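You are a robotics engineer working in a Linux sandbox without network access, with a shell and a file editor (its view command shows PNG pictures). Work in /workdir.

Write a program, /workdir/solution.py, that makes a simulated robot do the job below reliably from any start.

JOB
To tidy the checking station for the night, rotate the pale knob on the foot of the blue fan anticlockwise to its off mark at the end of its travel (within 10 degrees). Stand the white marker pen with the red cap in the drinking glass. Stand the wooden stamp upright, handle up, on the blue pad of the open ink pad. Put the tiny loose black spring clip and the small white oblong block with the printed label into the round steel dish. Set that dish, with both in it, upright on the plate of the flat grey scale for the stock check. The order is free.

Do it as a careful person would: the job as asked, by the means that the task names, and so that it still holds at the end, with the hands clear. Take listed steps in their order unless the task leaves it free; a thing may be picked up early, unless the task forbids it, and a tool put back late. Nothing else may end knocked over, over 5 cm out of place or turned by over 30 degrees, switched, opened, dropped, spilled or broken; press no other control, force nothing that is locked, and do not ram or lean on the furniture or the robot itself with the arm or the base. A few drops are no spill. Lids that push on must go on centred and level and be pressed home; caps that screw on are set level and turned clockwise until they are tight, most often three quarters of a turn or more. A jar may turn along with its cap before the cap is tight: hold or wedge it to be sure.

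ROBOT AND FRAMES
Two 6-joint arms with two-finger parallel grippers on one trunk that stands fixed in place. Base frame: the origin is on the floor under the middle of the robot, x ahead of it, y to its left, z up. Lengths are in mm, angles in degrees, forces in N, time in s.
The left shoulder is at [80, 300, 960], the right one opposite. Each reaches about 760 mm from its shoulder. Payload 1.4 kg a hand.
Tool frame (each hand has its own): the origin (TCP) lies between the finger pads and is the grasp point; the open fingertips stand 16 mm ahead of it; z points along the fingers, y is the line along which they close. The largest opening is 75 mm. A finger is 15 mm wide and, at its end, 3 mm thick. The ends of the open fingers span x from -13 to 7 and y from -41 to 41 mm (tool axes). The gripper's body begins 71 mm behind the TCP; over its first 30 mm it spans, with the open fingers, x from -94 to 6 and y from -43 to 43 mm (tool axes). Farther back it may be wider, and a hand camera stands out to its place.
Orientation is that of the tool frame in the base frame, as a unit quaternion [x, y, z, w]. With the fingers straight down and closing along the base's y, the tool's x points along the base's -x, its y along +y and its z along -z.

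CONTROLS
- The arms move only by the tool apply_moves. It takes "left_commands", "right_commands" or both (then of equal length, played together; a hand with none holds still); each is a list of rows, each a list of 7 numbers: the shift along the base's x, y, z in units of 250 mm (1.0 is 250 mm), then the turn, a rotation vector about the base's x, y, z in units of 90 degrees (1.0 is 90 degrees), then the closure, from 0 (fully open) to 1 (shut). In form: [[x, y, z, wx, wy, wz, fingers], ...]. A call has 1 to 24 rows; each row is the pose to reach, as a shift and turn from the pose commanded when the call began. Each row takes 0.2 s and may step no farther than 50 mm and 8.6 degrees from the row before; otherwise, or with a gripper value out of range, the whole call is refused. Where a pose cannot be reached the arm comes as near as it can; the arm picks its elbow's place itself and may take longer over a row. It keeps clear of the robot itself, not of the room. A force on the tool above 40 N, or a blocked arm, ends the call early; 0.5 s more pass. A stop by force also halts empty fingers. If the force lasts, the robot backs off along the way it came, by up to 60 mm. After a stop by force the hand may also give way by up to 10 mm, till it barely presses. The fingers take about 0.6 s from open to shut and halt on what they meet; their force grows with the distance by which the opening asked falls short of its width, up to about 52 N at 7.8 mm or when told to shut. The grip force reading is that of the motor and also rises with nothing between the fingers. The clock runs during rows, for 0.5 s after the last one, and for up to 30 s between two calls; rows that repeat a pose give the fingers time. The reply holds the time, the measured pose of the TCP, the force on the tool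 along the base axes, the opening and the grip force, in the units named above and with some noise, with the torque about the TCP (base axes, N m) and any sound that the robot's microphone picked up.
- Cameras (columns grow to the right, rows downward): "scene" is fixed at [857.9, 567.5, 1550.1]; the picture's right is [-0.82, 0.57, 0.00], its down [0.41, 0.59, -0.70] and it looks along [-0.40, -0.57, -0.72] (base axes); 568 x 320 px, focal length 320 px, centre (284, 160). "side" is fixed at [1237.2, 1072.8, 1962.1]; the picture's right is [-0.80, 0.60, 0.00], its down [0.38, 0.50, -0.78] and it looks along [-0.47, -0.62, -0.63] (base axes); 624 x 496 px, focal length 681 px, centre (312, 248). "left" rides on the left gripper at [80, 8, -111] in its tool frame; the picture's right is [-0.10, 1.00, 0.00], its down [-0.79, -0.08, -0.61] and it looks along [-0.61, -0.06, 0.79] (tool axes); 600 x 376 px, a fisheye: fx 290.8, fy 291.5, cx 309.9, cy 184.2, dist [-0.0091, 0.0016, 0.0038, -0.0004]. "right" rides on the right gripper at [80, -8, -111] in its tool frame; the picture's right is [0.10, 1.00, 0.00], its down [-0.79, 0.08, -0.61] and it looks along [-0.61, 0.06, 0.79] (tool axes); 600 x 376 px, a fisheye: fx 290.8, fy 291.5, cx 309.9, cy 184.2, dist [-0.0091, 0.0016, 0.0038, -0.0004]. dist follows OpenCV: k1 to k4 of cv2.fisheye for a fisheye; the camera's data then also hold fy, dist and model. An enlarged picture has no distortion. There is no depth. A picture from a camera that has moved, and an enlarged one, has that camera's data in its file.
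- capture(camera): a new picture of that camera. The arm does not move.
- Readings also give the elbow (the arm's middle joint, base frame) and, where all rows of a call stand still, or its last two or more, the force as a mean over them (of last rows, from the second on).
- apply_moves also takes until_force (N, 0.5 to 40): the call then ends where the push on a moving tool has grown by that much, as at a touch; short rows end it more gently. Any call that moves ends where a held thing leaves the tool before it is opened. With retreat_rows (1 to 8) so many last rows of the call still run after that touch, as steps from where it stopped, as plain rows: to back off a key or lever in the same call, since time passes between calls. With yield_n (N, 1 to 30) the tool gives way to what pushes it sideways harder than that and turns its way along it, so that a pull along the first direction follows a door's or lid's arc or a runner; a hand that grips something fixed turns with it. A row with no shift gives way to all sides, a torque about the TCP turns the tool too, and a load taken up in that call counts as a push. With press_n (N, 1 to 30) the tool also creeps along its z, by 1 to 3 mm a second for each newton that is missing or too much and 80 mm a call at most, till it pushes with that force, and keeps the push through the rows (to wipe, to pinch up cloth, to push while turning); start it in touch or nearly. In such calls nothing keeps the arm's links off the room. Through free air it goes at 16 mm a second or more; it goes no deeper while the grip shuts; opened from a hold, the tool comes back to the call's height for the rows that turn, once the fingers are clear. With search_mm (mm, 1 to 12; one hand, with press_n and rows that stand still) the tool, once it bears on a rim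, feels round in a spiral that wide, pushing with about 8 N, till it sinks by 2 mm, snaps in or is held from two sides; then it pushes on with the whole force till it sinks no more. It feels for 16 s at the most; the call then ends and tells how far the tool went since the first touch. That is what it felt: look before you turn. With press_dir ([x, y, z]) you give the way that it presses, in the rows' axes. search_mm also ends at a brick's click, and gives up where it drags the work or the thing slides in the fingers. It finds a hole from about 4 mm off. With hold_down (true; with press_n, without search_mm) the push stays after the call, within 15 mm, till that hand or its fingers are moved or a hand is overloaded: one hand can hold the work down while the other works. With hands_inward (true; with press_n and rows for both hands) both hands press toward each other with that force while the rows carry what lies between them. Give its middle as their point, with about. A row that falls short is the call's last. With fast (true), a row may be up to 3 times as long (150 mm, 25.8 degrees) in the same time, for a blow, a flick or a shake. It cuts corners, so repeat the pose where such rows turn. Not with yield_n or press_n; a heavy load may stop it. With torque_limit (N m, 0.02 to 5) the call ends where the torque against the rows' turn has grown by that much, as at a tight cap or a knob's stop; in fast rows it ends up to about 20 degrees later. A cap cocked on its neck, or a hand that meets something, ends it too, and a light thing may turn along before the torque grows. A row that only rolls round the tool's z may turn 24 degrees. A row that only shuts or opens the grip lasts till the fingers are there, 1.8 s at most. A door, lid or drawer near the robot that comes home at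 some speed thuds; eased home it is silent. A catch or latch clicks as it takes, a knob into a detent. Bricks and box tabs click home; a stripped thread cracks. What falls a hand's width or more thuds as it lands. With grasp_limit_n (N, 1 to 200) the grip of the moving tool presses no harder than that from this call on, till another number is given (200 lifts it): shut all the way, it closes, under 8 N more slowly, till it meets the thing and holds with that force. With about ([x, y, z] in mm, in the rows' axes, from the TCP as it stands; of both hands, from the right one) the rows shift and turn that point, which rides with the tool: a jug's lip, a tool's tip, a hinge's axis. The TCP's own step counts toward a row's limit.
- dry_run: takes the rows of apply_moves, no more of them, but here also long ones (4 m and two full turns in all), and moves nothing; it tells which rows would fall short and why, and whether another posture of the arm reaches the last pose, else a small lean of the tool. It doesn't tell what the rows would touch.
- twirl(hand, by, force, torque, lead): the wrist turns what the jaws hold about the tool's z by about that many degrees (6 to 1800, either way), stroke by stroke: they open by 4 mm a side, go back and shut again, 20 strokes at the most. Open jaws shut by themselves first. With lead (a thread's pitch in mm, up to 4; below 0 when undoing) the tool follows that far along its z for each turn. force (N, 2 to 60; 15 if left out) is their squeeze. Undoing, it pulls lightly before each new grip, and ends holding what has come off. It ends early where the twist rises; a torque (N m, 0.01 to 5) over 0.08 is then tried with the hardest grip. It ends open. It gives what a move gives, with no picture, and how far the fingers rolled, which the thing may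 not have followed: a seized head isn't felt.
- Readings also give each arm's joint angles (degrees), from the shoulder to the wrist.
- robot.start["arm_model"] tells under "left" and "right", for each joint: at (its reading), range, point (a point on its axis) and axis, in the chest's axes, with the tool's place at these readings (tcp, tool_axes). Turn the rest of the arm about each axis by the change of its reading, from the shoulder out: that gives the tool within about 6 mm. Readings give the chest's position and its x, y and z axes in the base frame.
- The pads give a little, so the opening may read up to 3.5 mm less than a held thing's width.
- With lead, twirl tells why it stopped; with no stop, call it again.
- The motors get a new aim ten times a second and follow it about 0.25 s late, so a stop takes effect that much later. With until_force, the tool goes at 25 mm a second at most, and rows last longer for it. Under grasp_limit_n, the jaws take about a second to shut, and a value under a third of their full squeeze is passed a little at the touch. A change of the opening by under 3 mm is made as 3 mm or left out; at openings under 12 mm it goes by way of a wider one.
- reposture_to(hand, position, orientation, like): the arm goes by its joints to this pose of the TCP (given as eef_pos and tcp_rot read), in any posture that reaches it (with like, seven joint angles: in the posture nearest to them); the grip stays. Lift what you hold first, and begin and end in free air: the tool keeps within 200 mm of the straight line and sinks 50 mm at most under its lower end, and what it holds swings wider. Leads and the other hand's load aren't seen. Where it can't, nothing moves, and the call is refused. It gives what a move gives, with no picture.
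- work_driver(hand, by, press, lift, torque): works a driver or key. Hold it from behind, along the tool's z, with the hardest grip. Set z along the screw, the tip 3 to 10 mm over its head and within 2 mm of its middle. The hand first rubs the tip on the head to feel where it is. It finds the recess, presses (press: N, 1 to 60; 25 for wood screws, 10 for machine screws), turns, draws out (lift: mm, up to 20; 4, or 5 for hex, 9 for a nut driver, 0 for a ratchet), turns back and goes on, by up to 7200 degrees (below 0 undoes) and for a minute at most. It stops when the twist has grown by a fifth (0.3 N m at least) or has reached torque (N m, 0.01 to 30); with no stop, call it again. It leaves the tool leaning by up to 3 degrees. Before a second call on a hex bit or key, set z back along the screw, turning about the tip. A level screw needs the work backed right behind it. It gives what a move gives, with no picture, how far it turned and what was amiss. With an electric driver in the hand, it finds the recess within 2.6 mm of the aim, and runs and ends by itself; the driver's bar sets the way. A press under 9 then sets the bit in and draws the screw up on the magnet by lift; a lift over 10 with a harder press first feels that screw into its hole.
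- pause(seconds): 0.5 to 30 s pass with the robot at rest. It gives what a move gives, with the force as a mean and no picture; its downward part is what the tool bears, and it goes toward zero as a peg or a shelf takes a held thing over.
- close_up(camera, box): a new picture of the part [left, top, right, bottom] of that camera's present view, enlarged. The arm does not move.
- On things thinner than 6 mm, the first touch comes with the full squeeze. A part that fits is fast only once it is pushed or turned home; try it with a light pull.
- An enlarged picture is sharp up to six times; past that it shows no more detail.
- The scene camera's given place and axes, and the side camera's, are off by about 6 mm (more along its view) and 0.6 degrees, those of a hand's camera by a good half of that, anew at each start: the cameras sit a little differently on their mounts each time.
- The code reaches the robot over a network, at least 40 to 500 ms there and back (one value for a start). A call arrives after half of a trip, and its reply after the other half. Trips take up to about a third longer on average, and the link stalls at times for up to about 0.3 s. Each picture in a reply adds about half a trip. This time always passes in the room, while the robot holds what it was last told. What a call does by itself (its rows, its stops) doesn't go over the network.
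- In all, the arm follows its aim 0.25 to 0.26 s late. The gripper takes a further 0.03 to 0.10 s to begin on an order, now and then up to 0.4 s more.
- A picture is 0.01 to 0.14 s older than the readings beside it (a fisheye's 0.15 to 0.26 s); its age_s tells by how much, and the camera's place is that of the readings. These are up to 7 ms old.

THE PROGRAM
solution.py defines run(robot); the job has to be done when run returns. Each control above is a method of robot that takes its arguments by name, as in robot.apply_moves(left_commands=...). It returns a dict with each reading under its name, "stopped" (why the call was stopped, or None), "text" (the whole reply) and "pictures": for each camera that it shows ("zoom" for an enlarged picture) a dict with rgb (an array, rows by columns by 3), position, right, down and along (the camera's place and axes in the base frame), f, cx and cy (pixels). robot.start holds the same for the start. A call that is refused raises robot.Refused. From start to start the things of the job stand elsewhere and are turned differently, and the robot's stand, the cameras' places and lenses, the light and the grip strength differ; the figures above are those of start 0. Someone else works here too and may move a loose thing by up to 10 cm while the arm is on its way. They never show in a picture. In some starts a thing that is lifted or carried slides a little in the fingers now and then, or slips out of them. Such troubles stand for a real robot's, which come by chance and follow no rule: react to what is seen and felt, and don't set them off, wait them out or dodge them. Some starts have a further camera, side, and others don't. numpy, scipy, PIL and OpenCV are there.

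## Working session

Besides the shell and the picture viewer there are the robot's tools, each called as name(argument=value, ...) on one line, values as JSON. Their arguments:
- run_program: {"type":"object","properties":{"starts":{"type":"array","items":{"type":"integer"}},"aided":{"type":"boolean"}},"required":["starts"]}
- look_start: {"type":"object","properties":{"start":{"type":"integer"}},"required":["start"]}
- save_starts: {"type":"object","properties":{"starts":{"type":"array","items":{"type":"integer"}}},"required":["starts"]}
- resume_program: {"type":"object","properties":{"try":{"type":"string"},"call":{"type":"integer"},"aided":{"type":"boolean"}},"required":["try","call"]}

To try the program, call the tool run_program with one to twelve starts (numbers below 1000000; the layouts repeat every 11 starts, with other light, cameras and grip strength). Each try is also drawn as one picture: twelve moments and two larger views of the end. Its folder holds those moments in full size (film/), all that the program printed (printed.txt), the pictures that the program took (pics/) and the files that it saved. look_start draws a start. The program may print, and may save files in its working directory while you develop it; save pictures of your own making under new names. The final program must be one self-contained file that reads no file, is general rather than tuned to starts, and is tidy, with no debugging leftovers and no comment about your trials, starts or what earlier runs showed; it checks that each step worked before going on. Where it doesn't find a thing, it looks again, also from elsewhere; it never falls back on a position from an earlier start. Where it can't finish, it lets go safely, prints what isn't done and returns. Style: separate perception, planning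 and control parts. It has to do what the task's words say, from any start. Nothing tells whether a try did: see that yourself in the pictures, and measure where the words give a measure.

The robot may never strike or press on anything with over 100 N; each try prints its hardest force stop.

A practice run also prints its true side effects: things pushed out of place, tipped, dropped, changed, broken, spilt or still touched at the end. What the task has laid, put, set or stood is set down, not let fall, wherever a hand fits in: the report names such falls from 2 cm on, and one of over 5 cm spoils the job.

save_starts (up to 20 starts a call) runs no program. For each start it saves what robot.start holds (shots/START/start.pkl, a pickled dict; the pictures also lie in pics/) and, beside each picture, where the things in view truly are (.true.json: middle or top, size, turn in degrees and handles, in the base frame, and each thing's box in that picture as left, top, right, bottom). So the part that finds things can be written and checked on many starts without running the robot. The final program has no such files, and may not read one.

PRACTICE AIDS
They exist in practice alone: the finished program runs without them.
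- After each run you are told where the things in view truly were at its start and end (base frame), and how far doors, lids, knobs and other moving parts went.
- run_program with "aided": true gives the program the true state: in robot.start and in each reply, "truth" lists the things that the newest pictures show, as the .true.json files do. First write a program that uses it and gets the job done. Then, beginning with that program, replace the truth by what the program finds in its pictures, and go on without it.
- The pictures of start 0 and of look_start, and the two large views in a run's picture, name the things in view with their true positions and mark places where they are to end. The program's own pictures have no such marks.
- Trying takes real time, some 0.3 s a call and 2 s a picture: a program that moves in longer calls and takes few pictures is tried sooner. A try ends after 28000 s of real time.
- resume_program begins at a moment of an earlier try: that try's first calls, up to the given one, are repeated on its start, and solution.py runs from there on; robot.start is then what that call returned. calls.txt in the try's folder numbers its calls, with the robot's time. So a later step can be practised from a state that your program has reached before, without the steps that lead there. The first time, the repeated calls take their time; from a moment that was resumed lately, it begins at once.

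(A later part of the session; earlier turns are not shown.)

```bash
cd /workdir && ls && wc -l src/*.py dev/*.py tools/*.py && cat build.py && cat src/a_geometry.py
```

```text
build.py
dev
pics
runs
shots
solution.py
src
start0
tools
v
   243 src/a_geometry.py
   373 src/b_cameras.py
   339 src/c_things.py
   169 src/e_control.py
    41 dev/survey.py
    27 tools/cam.py
    45 tools/dev.py
    27 tools/fitm.py
    32 tools/kin.py
  1124 tools/lib.py
    14 tools/mont.py
   107 tools/replay.py
    84 tools/sfm.py
    14 tools/tab.py
  2639 total
"""build.py [dev file ...]: writes lib.py (all sources) and solution.py (sources plus dev hooks, if any)."""
import glob, sys
text = "\n\n".join(open(f).read().strip("\n") + "\n" for f in sorted(glob.glob("/workdir/src/*.py")))
open("/workdir/tools/lib.py", "w").write(text)
if sys.argv[1:] != ["lib"]:
    for name in sys.argv[1:]:
        text += "\n\n" + open(f"/workdir/dev/{name}.py").read()
    open("/workdir/solution.py", "w").write(text)
compile(text, "solution.py", "exec")
"""Tidy the checking station: fan off, pen in the glass, stamp on its pad, parts in the dish, dish on the scale.

The parts of this file, in order: geometry and the robot's model, perception (cameras, self-calibration,
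finding things), planning (obstacles, grasps, routes), control (the hands) and the job itself.
Lengths are in mm and angles in radians. Poses are 4 x 4 matrices in the base frame.
"""
import copy
import itertools
from dataclasses import dataclass, field

import cv2
import numpy as np
from scipy.spatial import ConvexHull
from scipy.spatial.transform import Rotation

BENCH = 760.0
SIDES = ("left", "right")
X, Y, Z = np.eye(3)
DEG = np.pi / 180


class Trouble(Exception):
    """A step cannot go on as planned."""


# ======================================================================================================
# Geometry and the robot's model
# ======================================================================================================

def unit(vectors):
    return vectors / (np.linalg.norm(vectors, axis=-1, keepdims=True) + 1e-12)


def shift(offset):
    offset = np.asarray(offset, float)
    pose = np.tile(np.eye(4), offset.shape[:-1] + (1, 1))
    pose[..., :3, 3] = offset
    return pose


def twist(vector):
    """The turn by a rotation vector, as a pose."""
    vector = np.asarray(vector, float)
    pose = np.tile(np.eye(4), vector.shape[:-1] + (1, 1))
    pose[..., :3, :3] = Rotation.from_rotvec(vector.reshape(-1, 3)).as_matrix().reshape(vector.shape + (3,))
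    return pose


def turn(axis, angle):
    return twist(np.asarray(angle, float)[..., None] * axis)


def rotation_between(start, end):
    """The rotation vector, in base axes, that turns one pose's axes into the other's."""
    change = end[..., :3, :3] @ np.swapaxes(start[..., :3, :3], -1, -2)
    return Rotation.from_matrix(change.reshape(-1, 3, 3)).as_rotvec().reshape(change.shape[:-1])


def apply(pose, points):
    """Points (n x 3) moved by a pose, or by each of many."""
    return points @ np.swapaxes(pose[..., :3, :3], -1, -2) + pose[..., None, :3, 3]


def inverse(pose):
    return np.linalg.inv(pose)


def moved(pose, offset):
    return shift(offset) @ pose


def standing(x, y, z, yaw=0.0):
    return shift([x, y, z]) @ turn(Z, yaw)


def yaw_of(pose):
    return np.arctan2(pose[..., 1, 0], pose[..., 0, 0])


def heading(yaw):
    return np.stack([np.cos(yaw), np.sin(yaw), np.zeros_like(yaw)], -1)


def wrap(angle, period=2 * np.pi):
    return (angle + period / 2) % period - period / 2


def between(start, end, shares):
    """Poses on the straight way from one pose to another."""
    shares = np.asarray(shares, float)[:, None]
    poses = twist(shares * rotation_between(start, end)) @ start
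    poses[:, :3, 3] = start[:3, 3] + shares * (end[:3, 3] - start[:3, 3])
    return poses


def tool_axes(yaw, pitch, roll=0.0):
    """Fingers that lean from straight down by pitch toward the heading yaw, rolled about themselves."""
    return turn(Z, yaw) @ turn(Y, np.pi - np.asarray(pitch)) @ turn(Z, roll)


def combinations(*ranges):
    """One flat array for each range, which together run through all their combinations."""
    return [grid.ravel() for grid in np.meshgrid(*ranges, indexing="ij")]


def degrees(first, last, step):
    return np.arange(first, last + step / 2, step) * DEG


def box_corners(low, high):
    return np.array(list(itertools.product(*zip(low, high))), float)


def circle(radius, height, count=36):
    return radius * heading(np.arange(count) * 2 * np.pi / count) + height * Z


class Chain:
    """An arm's kinematics: a turning base, three joints in one plane, and a wrist whose axes meet."""

    SQUARE = np.radians([0, 0, 90, 0, 90, 0])
    PLAIN_AXES = np.array([Z, Y, Y, Y, Z, X])
    MASSES = np.array([0, 1.4, 1.0, 0.45, 0.4, 0.7])

    def __init__(self, model, chest):
        self.base = np.eye(4)
        self.live = [i for i, axis in enumerate(model["axis"]) if any(axis)]
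        self.limits = np.radians(model["range"])[self.live]
        self.points = np.array(model["point"])[self.live] + chest
        self.axes = unit(np.array(model["axis"], float)[self.live])
        tool = shift(np.add(model["tcp"], chest))
        tool[:3, :3] = np.transpose(model["tool_axes"])
        links = self.links(2 * self.SQUARE - np.radians(model["at"])[self.live])
        self.points = apply(links, self.points[:, None])[:, 0]
        self.axes = np.round(np.einsum("jab,jb->ja", links[:, :3, :3], self.axes))
        self.tool = links[5] @ tool
        self.tool[:3, :3] = np.round(self.tool[:3, :3])
        self.points[:, 1] = self.tool[1, 3] = self.points[0, 1]
        self.wrist = np.array([self.points[4, 0], self.points[0, 1], self.points[5, 2]])
        self.centres = np.vstack([(self.points[:4] + self.points[1:5]) / 2, self.points[5],
                                  apply(self.tool, np.array([[-35, 0, -90]]))])

    def links(self, joints):
        """How each link has moved since the square posture."""
        motion, links = self.base, []
        for j, (point, axis) in enumerate(zip(self.points, self.axes)):
            motion = motion @ shift(point) @ turn(axis, joints[..., j] - self.SQUARE[j]) @ shift(-point)
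            links.append(motion)
        return np.stack(links, -3)

    def forward(self, joints):
        return self.links(joints)[..., 5, :, :] @ self.tool

    def solve(self, pose):
        """The joints for tool poses, and the room left to the nearest joint limit (below 0: out of reach)."""
        motion = inverse(self.base) @ pose @ inverse(self.tool)
        wrist = apply(motion, self.wrist[None])[..., 0, :] - self.points[0]
        swing = np.arctan2(wrist[..., 1], wrist[..., 0])
        m = turn(Z, -swing) @ motion
        pitch = np.arctan2(-m[..., 2, 0], m[..., 0, 0])
        shoulder, upper, fore = np.diff(self.points[:4], axis=0)
        hand = self.wrist[0] - self.points[3, 0]
        out = np.hypot(wrist[..., 0], wrist[..., 1]) - hand * np.cos(pitch) - shoulder[0]
        up = wrist[..., 2] + hand * np.sin(pitch) - shoulder[2]
        a, b = np.linalg.norm(upper), np.linalg.norm(fore)
        cosine = (out ** 2 + up ** 2 - a ** 2 - b ** 2) / (2 * a * b)
        bend = np.arccos(np.clip(cosine, -1, 1))
        lean = np.arctan2(out, up) - np.arctan2(b * np.sin(bend), a + b * np.cos(bend))
        elbow = bend - np.arctan2(fore[0], fore[2])
        plain = np.stack([swing, lean, elbow, wrap(pitch - lean - elbow), np.arcsin(np.clip(m[..., 1, 0], -1, 1)),
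                          np.arctan2(-m[..., 1, 2], m[..., 1, 1])], -1)
        joints = self.SQUARE + plain * np.sum(self.axes * self.PLAIN_AXES, -1)
        room = np.minimum(joints - self.limits[:, 0], self.limits[:, 1] - joints).min(-1)
        return joints, np.minimum(room, (bend - 12 * DEG) / 2)

    def jacobian(self, joints, point):
        """How a point riding on the tool shifts (rows 0 to 2) and turns (3 to 5) with each joint."""
        links = self.links(joints)
        axes = np.einsum("...jab,jb->...ja", links[..., :3, :3], self.axes)
        levers = point[..., None, :] - apply(links, self.points[:, None])[..., 0, :]
        return np.swapaxes(np.concatenate(np.broadcast_arrays(np.cross(axes, levers), axes), -1), -1, -2)

    def weight(self, joints):
        """The torque (N m) of the arm's own weight on each joint."""
        centres = apply(self.links(joints), self.centres[:, None])[..., 0, :]
        lifts = self.jacobian(joints[..., None, :], centres)[..., 2, :]
        return -9.81e-3 * np.sum(lifts * self.MASSES[:, None] * np.tri(6), -2)


FINGER_SLICES = ((16, -7, 3), (6, -17, 5), (-5, -27, 7), (-18, -40, 13), (-31, -52, 18), (-44, -65, 24),
                 (-57, -96, 31), (-72, -98, 32))
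PALM_SLICES = ((-68, -98, 10, 50), (-80, -98, 10, 50), (-93, -98, 10, 50), (-94, -74, -14, 30), (-120, -74, -14, 30))
FINGER_EDGE = 6.0


def gripper_slices(opening):
    """Both fingers and the palm, each as a row of rectangles across the tool's z."""
    fingers = [np.array([box_corners((back, side * opening / 2, z), (FINGER_EDGE, side * (opening / 2 + thick), z))[::2]
                         for z, back, thick in FINGER_SLICES]) for side in (-1, 1)]
    palm = np.array([box_corners((low, -half, z), (high, half, z))[::2] for z, low, high, half in PALM_SLICES])
    return fingers + [palm]


def finger_points(opening, reach=-75):
    """Points along the edges and faces of both fingers, back to the depth reach."""
    points = []
    for slices in gripper_slices(opening)[:2]:
        slices = np.concatenate([slices, (slices[:-1] + slices[1:])[:5] / 2])
        for corners in slices[slices[:, 0, 2] >= reach]:
            for share in np.linspace(0, 1, 2 + int((corners[2, 0] - corners[0, 0]) / 25)):
                points.extend(corners[:2] + share * (corners[2:] - corners[:2]))
    return np.array(points)


class Body:
    """An arm's bulk, as balls on its links."""

    def __init__(self, chain, lens):
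        self.chain = chain
        cube = apply(lens, box_corners((-9, -9, -22), (9, 9, -4)))
        stalk = np.linspace((-10, 0, -121), cube.mean(0), 7)
        palm = np.array(list(itertools.product((-86, -58, -30, -2), (-38, -13, 13, 38), (-81,))))
        motor = np.linspace((-44, 0, -110), (-44, 0, -185), 4)
        self.on_tool = self.balls((cube, 4), (stalk, 6), (palm, 14), (np.array([[-84, 0, -102]]), 18), (motor, 32))
        joints = chain.points
        self.on_links = {1: self.balls((np.linspace(joints[1], joints[2], 6), 42)),
                         2: self.balls((np.linspace(joints[2], joints[3], 6), 42)),
                         3: self.balls((chain.wrist + np.outer((48, 75), Z), 40))}

    @staticmethod
    def balls(*groups):
        return (np.vstack([centres for centres, _ in groups]),
                np.concatenate([np.full(len(centres), float(radius)) for centres, radius in groups]))

    def bulk(self, joints):
        """The centres and radii of the balls of everything but the fingers."""
        links = self.chain.links(joints)
        groups = [(links[..., 5, :, :] @ self.chain.tool, self.on_tool)]
        groups += [(links[..., link, :, :], balls) for link, balls in self.on_links.items()]
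        return (np.concatenate([apply(pose, centres) for pose, (centres, _) in groups], -2),
                np.concatenate([radii for _, (_, radii) in groups]))
```

```bash
cd /workdir && cat src/b_cameras.py
```

```text
# ======================================================================================================
# Perception: cameras and self-calibration
# ======================================================================================================

def camera_pose(picture):
    pose = shift(picture["position"])
    axes = np.transpose([picture["right"], picture["down"], picture["along"]])
    pose[:3, :3] = Rotation.from_matrix(axes).as_matrix()
    return pose


def blur(image, sigma):
    return cv2.GaussianBlur(image, (0, 0), sigma)


def sample(image, pixels):
    """An image's values at an array (rows x columns x 2) of pixel positions; 0 outside of it."""
    return cv2.remap(image, np.clip(pixels, -9e3, 9e3).astype(np.float32), None, cv2.INTER_LINEAR)


def fill_hull(image, pixels, value):
    cv2.fillConvexPoly(image, cv2.convexHull(np.clip(pixels, -3e3, 3e3).round().astype(np.int32)), value)


def square(size):
    return np.ones((size, size), np.uint8)


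def bench_wood(rgb):
    """Which pixels have the bench's brown."""
    red, green, blue = cv2.split(np.log(blur(rgb.astype(np.float32), 1.0) + 4))
    return (red - green > 0.13) & (red - green < 0.6) & (green - blue > 0.06) & (green - blue < 0.6) & (red > 3.5)


@dataclass
class Grid:
    """Square cells over a rectangle of the base frame's plan; rows run along x."""

    low: np.ndarray
    high: np.ndarray
    cell: float

    @property
    def shape(self):
        return tuple(np.ceil((self.high - self.low) / self.cell).astype(int))

    def places(self, cells):
        return self.low + self.cell * np.asarray(cells, float)

    def pixels(self, points):
        return ((points[..., :2] - self.low) / self.cell)[..., ::-1]


@dataclass(eq=False)
class Station:
    """A place from which pictures were taken: as read, and as best known."""

    read: np.ndarray
    pose: np.ndarray
    side: str = None
    joints: np.ndarray = None
    drift: np.ndarray = None


class Balance:
    """Takes a camera's brightness and colour cast out of its pictures, by the colour that it sees the bench in."""

    WOOD = np.array([0, 0.21, 0.2])

    def __init__(self):
        self.offset = np.zeros(3, np.float32)

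    def tints(self, rgb):
        """Log brightness over that of the wood, log red over green and log green over blue."""
        mix = np.array([[1 / 3, 1, 0], [1 / 3, -1, 1], [1 / 3, 0, -1]], np.float32)
        return np.log(rgb.astype(np.float32) + 4) @ mix - self.offset

    def learn(self, views):
        grid, wood = Grid(np.array([340.0, -300.0]), np.array([780.0, 450.0]), 5.0), []
        for view in views:
            pixels, coarseness = view.plan_pixels(grid, BENCH)
            seen = (sample(view.clear * bench_wood(view.rgb), pixels) > 0.99) & (coarseness < 4)
            wood.append(sample(view.rgb, pixels)[seen])
        self.offset += np.median(self.tints(np.vstack(wood)), 0) - self.WOOD


class View:
    """A picture, with its lens and the station that it was taken from."""

    def __init__(self, picture, station, balance):
        self.balance = balance
        self.rgb = np.ascontiguousarray(picture["rgb"][..., :3], np.uint8)
        self.station = station
        self.focal = np.array([picture["f"], picture.get("fy", picture["f"])])
        self.centre = np.array([picture["cx"], picture["cy"]]) - 0.5
        self.bend = np.array(picture["dist"]) if picture.get("model") == "fisheye" else None
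        self.size = np.array(self.rgb.shape[1::-1])
        self.clear = cv2.erode((self.rgb.max(-1) > 0).astype(np.float32), square(5), borderValue=0)

    @property
    def place(self):
        return self.station.pose[:3, 3]

    def tints(self, pixels, stride):
        """The balanced tints at pixel positions that lie about stride pixels apart."""
        return self.balance.tints(sample(blur(self.rgb, max(0.45 * stride, 0.6)), pixels))

    def shows(self, corners):
        """The share of a box, given by its corners, that is in plain view."""
        points = np.vstack([corners, (corners + corners.mean(0)) / 2])
        return sample(self.clear, self.project(points)[None]).mean()

    def stretch(self, angle):
        return 1 + angle ** 2 * np.polyval(self.bend[::-1], angle ** 2)

    def project(self, points):
        local = (points - self.place) @ self.station.pose[:3, :3]
        if self.bend is None:
            return local[..., :2] / np.maximum(local[..., 2:], 1.0) * self.focal + self.centre
        angle = np.minimum(np.arctan2(np.linalg.norm(local[..., :2], axis=-1, keepdims=True), local[..., 2:]), 2.0)
        return unit(local[..., :2]) * angle * self.stretch(angle) * self.focal + self.centre

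    def rays(self, pixels):
        """The directions, in the camera's own axes, that pixels look along."""
        flat = (pixels - self.centre) / self.focal
        if self.bend is None:
            return unit(np.concatenate([flat, np.ones_like(flat[..., :1])], -1))
        angle = radius = np.linalg.norm(flat, axis=-1, keepdims=True)
        for _ in range(5):
            angle = radius / self.stretch(angle)
        return np.concatenate([unit(flat) * np.sin(angle), np.cos(angle)], -1)

    def plan_pixels(self, grid, height):
        """Where the cells of a grid at some height lie in the picture, and how many mm a pixel spans there."""
        stride = 4
        rows, columns = grid.shape
        spans = [np.arange(-1, count // stride + 2) * stride + (stride - 1) / 2 for count in grid.shape]
        places = grid.places(np.stack(np.meshgrid(*spans, indexing="ij"), -1))
        points = np.dstack([places, np.full(places.shape[:2], height)])
        grain = np.sum((points - self.place) ** 2, -1) / max(self.place[2] - height, 1.0) / self.focal[0]
        coarse = np.dstack([self.project(points), grain]).astype(np.float32)
        fine = cv2.resize(coarse, None, fx=stride, fy=stride)[stride:stride + rows, stride:stride + columns]
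        return fine[..., :2], fine[..., 2]

    def hide_balls(self, centres, radii):
        distances = np.linalg.norm(centres - self.place, axis=-1)
        ahead = (centres - self.place) @ self.station.pose[:3, 2] > 0.3 * distances
        sizes = 1.15 * self.focal[0] * (radii + 4) / distances
        for pixel, size in zip(self.project(centres[ahead]), sizes[ahead]):
            cv2.circle(self.clear, tuple(int(p) for p in pixel), int(size) + 1, 0, -1)

    def hide_hulls(self, hulls, margin):
        """Marks convex bodies as standing in the way, with a margin in mm."""
        for hull in hulls:
            if np.min((hull - self.place) @ self.station.pose[:3, 2]) > 5:
                grown = hull[:, None] + apply(self.station.pose, circle(margin, 0, 8)) - self.place
                fill_hull(self.clear, self.project(grown.reshape(-1, 3)), 0)


class ArmErrors:
    """How an arm and its camera truly stand, against what the motors read.

    Each joint is off by a constant, gives under its load and has some play. The camera sits a little off its mount,
    and so does the arm's base.
    """

    USUAL = np.r_[np.radians([[0] * 6, [0, 0.03, 0.12, 0.15, 0.1, 0.12], [-0.12, 0, 0, 0, -0.06, 0]]).ravel(),
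                  np.zeros(9), np.radians([0, -0.9, 0])]
    SPREAD = np.r_[np.radians([[1.2, 0.6, 0.7, 2.5, 2.2, 3], [0.01, 0.03, 0.08, 0.15, 0.12, 0.1],
                               [0.03, 0.01, 0.01, 0.02, 0.04, 0.04]]).ravel(),
                   2.5, 2.5, 3, np.radians([0.35] * 3), 2, 2, 2, np.radians([0.3, 0.4, 0.1])]

    def __init__(self, nominal, lens):
        self.nominal, self.chain, self.lens = nominal, copy.copy(nominal), lens
        self.values = np.zeros(len(self.USUAL))
        self.change(self.USUAL)
        self.sightings = []

    def change(self, step):
        self.values += step
        foot = self.chain.points[0]
        self.chain.base = shift(foot + self.values[24:27]) @ twist(self.values[27:]) @ shift(-foot)

    def causes(self, joints, drift):
        return np.stack(np.broadcast_arrays(1.0, self.nominal.weight(joints), drift), -2)

    def deviation(self, joints, drift):
        """True minus read joint angles; drift is the way that each joint last moved."""
        return np.sum(self.values[:18].reshape(3, 6) * self.causes(joints, drift), -2)

    def mount(self):
        return self.lens @ shift(self.values[18:21]) @ twist(self.values[21:24])

    def camera(self, station):
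        """The camera's pose at a station, and how it changes with the values."""
        joints = station.joints + self.deviation(station.joints, station.drift)
        tool = self.chain.forward(joints) @ inverse(self.nominal.forward(station.joints)) @ station.read @ inverse(self.lens)
        pose = tool @ self.mount()
        by_joint = self.chain.jacobian(joints, pose[:3, 3])
        by_base = np.eye(6)
        by_base[:3, 3:] = np.cross(np.eye(3), pose[:3, 3] - self.chain.points[0]).T
        slopes = [by_joint * cause for cause in self.causes(station.joints, station.drift)]
        return pose, np.hstack(slopes + [np.kron(np.eye(2), pose[:3, :3]), by_base])

    def fingertip_misses(self):
        """How far (mm) each fingertip lies beside the ray that it was seen along, and the slopes of that."""
        for ray, tip in self.sightings:
            local = apply(inverse(self.mount()), tip[None])[0]
            across = np.eye(3) - np.outer(ray, ray)
            slopes = np.zeros((3, len(self.values)))
            slopes[:, 18:24] = np.c_[-across, across @ np.cross(np.eye(3), local)]
            yield across @ local, slopes


FINGERTIP = np.array([5.5, 1.5, 15.5])


def find_fingertips(views, lens, opening):
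    """The rays to both fingertips, from pictures of the same dark fingers over different backgrounds."""
    view, sightings = views[0], []
    brightest = blur(np.max([other.rgb.mean(-1) for other in views], 0).astype(np.float32), 1.0)
    to_base = view.station.pose @ inverse(lens)
    for side in (-1, 1):
        tip = (FINGERTIP + opening / 2 * Y) * (1, side, 1)
        around = np.array([(0, 0, 0), (-10, side * 2, -22), (9, 0, 9), (5, -12, 5), (5, 12, 5)])
        end, root, *outside = view.project(apply(to_base, tip + around))
        scale = view.focal[0] / np.linalg.norm(tip - lens[:3, 3])
        dark, *lights = sample(blur(brightest, 2.0), np.array([[root, *outside]]))[0]
        light = min(lights)
        labels = cv2.connectedComponents((brightest < (dark + light) / 2).astype(np.uint8))[1]
        column, row = np.clip(root.astype(int), 0, view.size - 1)
        pixels = np.argwhere((labels == labels[row, column]) & (labels > 0))[:, ::-1]
        pixels = pixels[np.linalg.norm(pixels - end, axis=-1) < 14 * scale]
        if light > 1.3 * dark and len(pixels):
            pixel = pixels[pixels[:, 1] <= pixels[:, 1].min() + 0.6 * scale].mean(0)
            if np.linalg.norm(pixel - end) < 10 * scale:
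                sightings.append((view.rays(pixel), tip))
    return sightings


class Calibration:
    """Finds the true poses of cameras and arms by laying all pictures of the bench's grain over each other."""

    GRID = Grid(np.array([220.0, -620.0]), np.array([940.0, 680.0]), 1.5)
    PATCH = 13
    FIXED_SPREAD = np.r_[20, 20, 10, np.radians([0.8, 0.8, 1.2])]
    HAND_SPREAD = np.r_[0.5, 0.5, 0.5, np.radians([0.08] * 3)]

    def __init__(self, errors):
        self.errors = errors
        self.stations = []
        self.grains = {}
        self.ties = {}

    def grain(self, view):
        """The wood's grain seen from above, where it is seen well, and the camera pose that this assumes."""
        wood = cv2.morphologyEx(bench_wood(view.rgb).astype(np.uint8), cv2.MORPH_CLOSE, square(3))
        pixels, coarseness = view.plan_pixels(self.GRID, BENCH)
        seen = (sample(cv2.erode(wood, square(5)) * view.clear, pixels) > 0.99) & (coarseness < 3.2)
        shade = np.log(view.rgb[..., :2].mean(-1, dtype=np.float32) + 10)
        if seen.any():
            shade = blur(shade, float(np.clip(0.6 / np.median(coarseness[seen]), 0.3, 3)))
        weight = seen.astype(np.float32)
        shade = sample(shade, pixels) * weight
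        fine, broad = (blur(shade, sigma) / (blur(weight, sigma) + 1e-6) for sigma in (0.8, 4))
        band = (fine - broad) * weight
        band = band / (np.sqrt(blur(band * band, 5)) + 0.004)
        return np.clip(band * 30, -127, 127).astype(np.int8), seen, view.station.pose.copy()

    def match(self, first, second, search):
        """Pairs of rays, one from each view, to the same spots of the bench."""
        (image, seen, pose), (other, other_seen, other_pose) = self.grains[first], self.grains[second]
        half, reach = self.PATCH, int(search / self.GRID.cell) + 1
        cover = cv2.blur((seen & other_seen).astype(np.float32), (2 * half + 1,) * 2)
        image, other = image.astype(np.float32), np.pad(other, reach).astype(np.float32)
        stride = 11 if (cover > 0.75).sum() < 25000 else 18
        found = []
        for i, j in np.argwhere(cover[half:-half:stride, half:-half:stride] > 0.75) * stride:
            window = other[i:i + 2 * (half + reach) + 1, j:j + 2 * (half + reach) + 1]
            fit = cv2.matchTemplate(window, image[i:i + 2 * half + 1, j:j + 2 * half + 1], cv2.TM_CCOEFF_NORMED)
            u, v = np.unravel_index(fit.argmax(), fit.shape)
            if fit[u, v] > 0.45 and 0 < min(u, v) and max(u, v) < 2 * reach:
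                du, dv = ((a - c) / (2 * (a - 2 * b + c) - 1e-9) for a, b, c in (fit[u - 1:u + 2, v], fit[u, v - 1:v + 2]))
                found.append([(i + half, j + half), (i + half + u + du - reach, j + half + v + dv - reach)])
        if len(found) < 7:
            return None
        here, there = (np.ascontiguousarray(self.GRID.places(cells)) for cells in np.swapaxes(found, 0, 1))
        warp, good = cv2.estimateAffine2D(here, there, ransacReprojThreshold=1.3 + search / 25)
        if warp is None or good.sum() < 7 or np.abs(warp[:, :2] - np.eye(2)).max() > 0.03 + search / 200:
            return None
        return [unit((np.insert(places[good[:, 0] > 0], 2, BENCH, 1) - at[:3, 3]) @ at[:3, :3])
                for places, at in ((here, pose), (there, other_pose))]

    def tie(self, view, search, most=6):
        """Ties a view to those others that share the most of the bench with it."""
        seen = self.grains[view][1][::4, ::4]
        shared = {other: np.sum(seen & grain[1][::4, ::4]) for other, grain in self.grains.items()
                  if other.station is not view.station}
        for other in sorted(shared, key=shared.get, reverse=True)[:most]:
            rays = self.match(view, other, search) if shared[other] > 120 else None
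            self.ties.pop((other, view), None)
            self.ties.pop((view, other), None)
            if rays:
                self.ties[view, other] = rays

    def add(self, views, searches):
        """Takes in new views, with one round of matching for each search radius."""
        for view in views:
            if view.station not in self.stations:
                self.stations.append(view.station)
        for search in searches:
            for view in views:
                self.grains[view] = self.grain(view)
            for view in views:
                self.tie(view, search)
            self.adjust(search)

    @staticmethod
    def bench_spots(station, rays):
        """Where rays meet the bench, and how those spots move with the camera."""
        rays = rays @ station.pose[:3, :3].T
        reach = rays * (BENCH - station.pose[2, 3]) / rays[:, 2:]
        by_shift = np.concatenate([np.tile(np.eye(2), (len(rays), 1, 1)), -rays[:, :2, None] / rays[:, 2:, None]], 2)
        return (station.pose[:3, 3] + reach)[:, :2], np.concatenate([by_shift, np.cross(reach[:, None], by_shift)], 2)

    def equations(self, tolerance):
        """Weighted residuals, each with its slopes and the unknowns (stations, then arms) that they belong to."""
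        count = len(ArmErrors.USUAL)
        at = {station: 6 * i + np.arange(6) for i, station in enumerate(self.stations)}
        at.update({side: 6 * len(self.stations) + count * i + np.arange(count) for i, side in enumerate(SIDES)})
        for views, rays in self.ties.items():
            (here, slope), (there, other_slope) = (self.bench_spots(v.station, r) for v, r in zip(views, rays))
            weight = 1 / np.sqrt(1 + np.sum((here - there) ** 2, -1, keepdims=True) / tolerance ** 2) / 0.9
            slopes = np.concatenate([slope, -other_slope], 2) * weight[..., None]
            yield ((here - there) * weight).ravel(), slopes.reshape(-1, 12), np.r_[at[views[0].station], at[views[1].station]]
        for station in self.stations:
            if station.side:
                expected, slopes = self.errors[station.side].camera(station)
                spread, slopes, unknowns = self.HAND_SPREAD, np.c_[np.eye(6), -slopes], np.r_[at[station], at[station.side]]
            else:
                expected, spread, slopes, unknowns = station.read, self.FIXED_SPREAD, np.eye(6), at[station]
            miss = np.r_[station.pose[:3, 3] - expected[:3, 3], rotation_between(expected, station.pose)]
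            spread = spread * np.sqrt(1 + np.sum((miss / spread) ** 2) / (5 + 10 * tolerance) ** 2)
            yield miss / spread, slopes / spread[:, None], unknowns
        for side, errors in self.errors.items():
            yield (errors.values - errors.USUAL) / errors.SPREAD, np.diag(1 / errors.SPREAD), at[side]
            for miss, slopes in errors.fingertip_misses():
                yield miss / 0.25, slopes / 0.25, at[side]

    def adjust(self, search):
        """Robust least squares over all stations and both arms' errors."""
        size = 6 * len(self.stations) + 2 * len(ArmErrors.USUAL)
        for tolerance in np.geomspace(search / 2, 0.5, 4 + int(search / 5)):
            normal, gradient = np.zeros((size, size)), np.zeros(size)
            for residuals, slopes, unknowns in self.equations(tolerance):
                normal[np.ix_(unknowns, unknowns)] += slopes.T @ slopes
                gradient[unknowns] += slopes.T @ residuals
            step = -np.linalg.solve(normal, gradient)
            for station, change in zip(self.stations, step.reshape(-1, 6)):
                station.pose = shift(station.pose[:3, 3] + change[:3]) @ twist(change[3:]) @ shift(-station.pose[:3, 3]) @ station.pose
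            for side, change in zip(SIDES, step[6 * len(self.stations):].reshape(2, -1)):
                self.errors[side].change(change)

    def support(self, station):
        """How many spots of the bench agree with a station's pose."""
        count = 0
        for views, rays in self.ties.items():
            if station in (views[0].station, views[1].station):
                here, there = (self.bench_spots(v.station, r)[0] for v, r in zip(views, rays))
                count += np.sum(np.linalg.norm(here - there, axis=-1) < 1.0)
        return count
```

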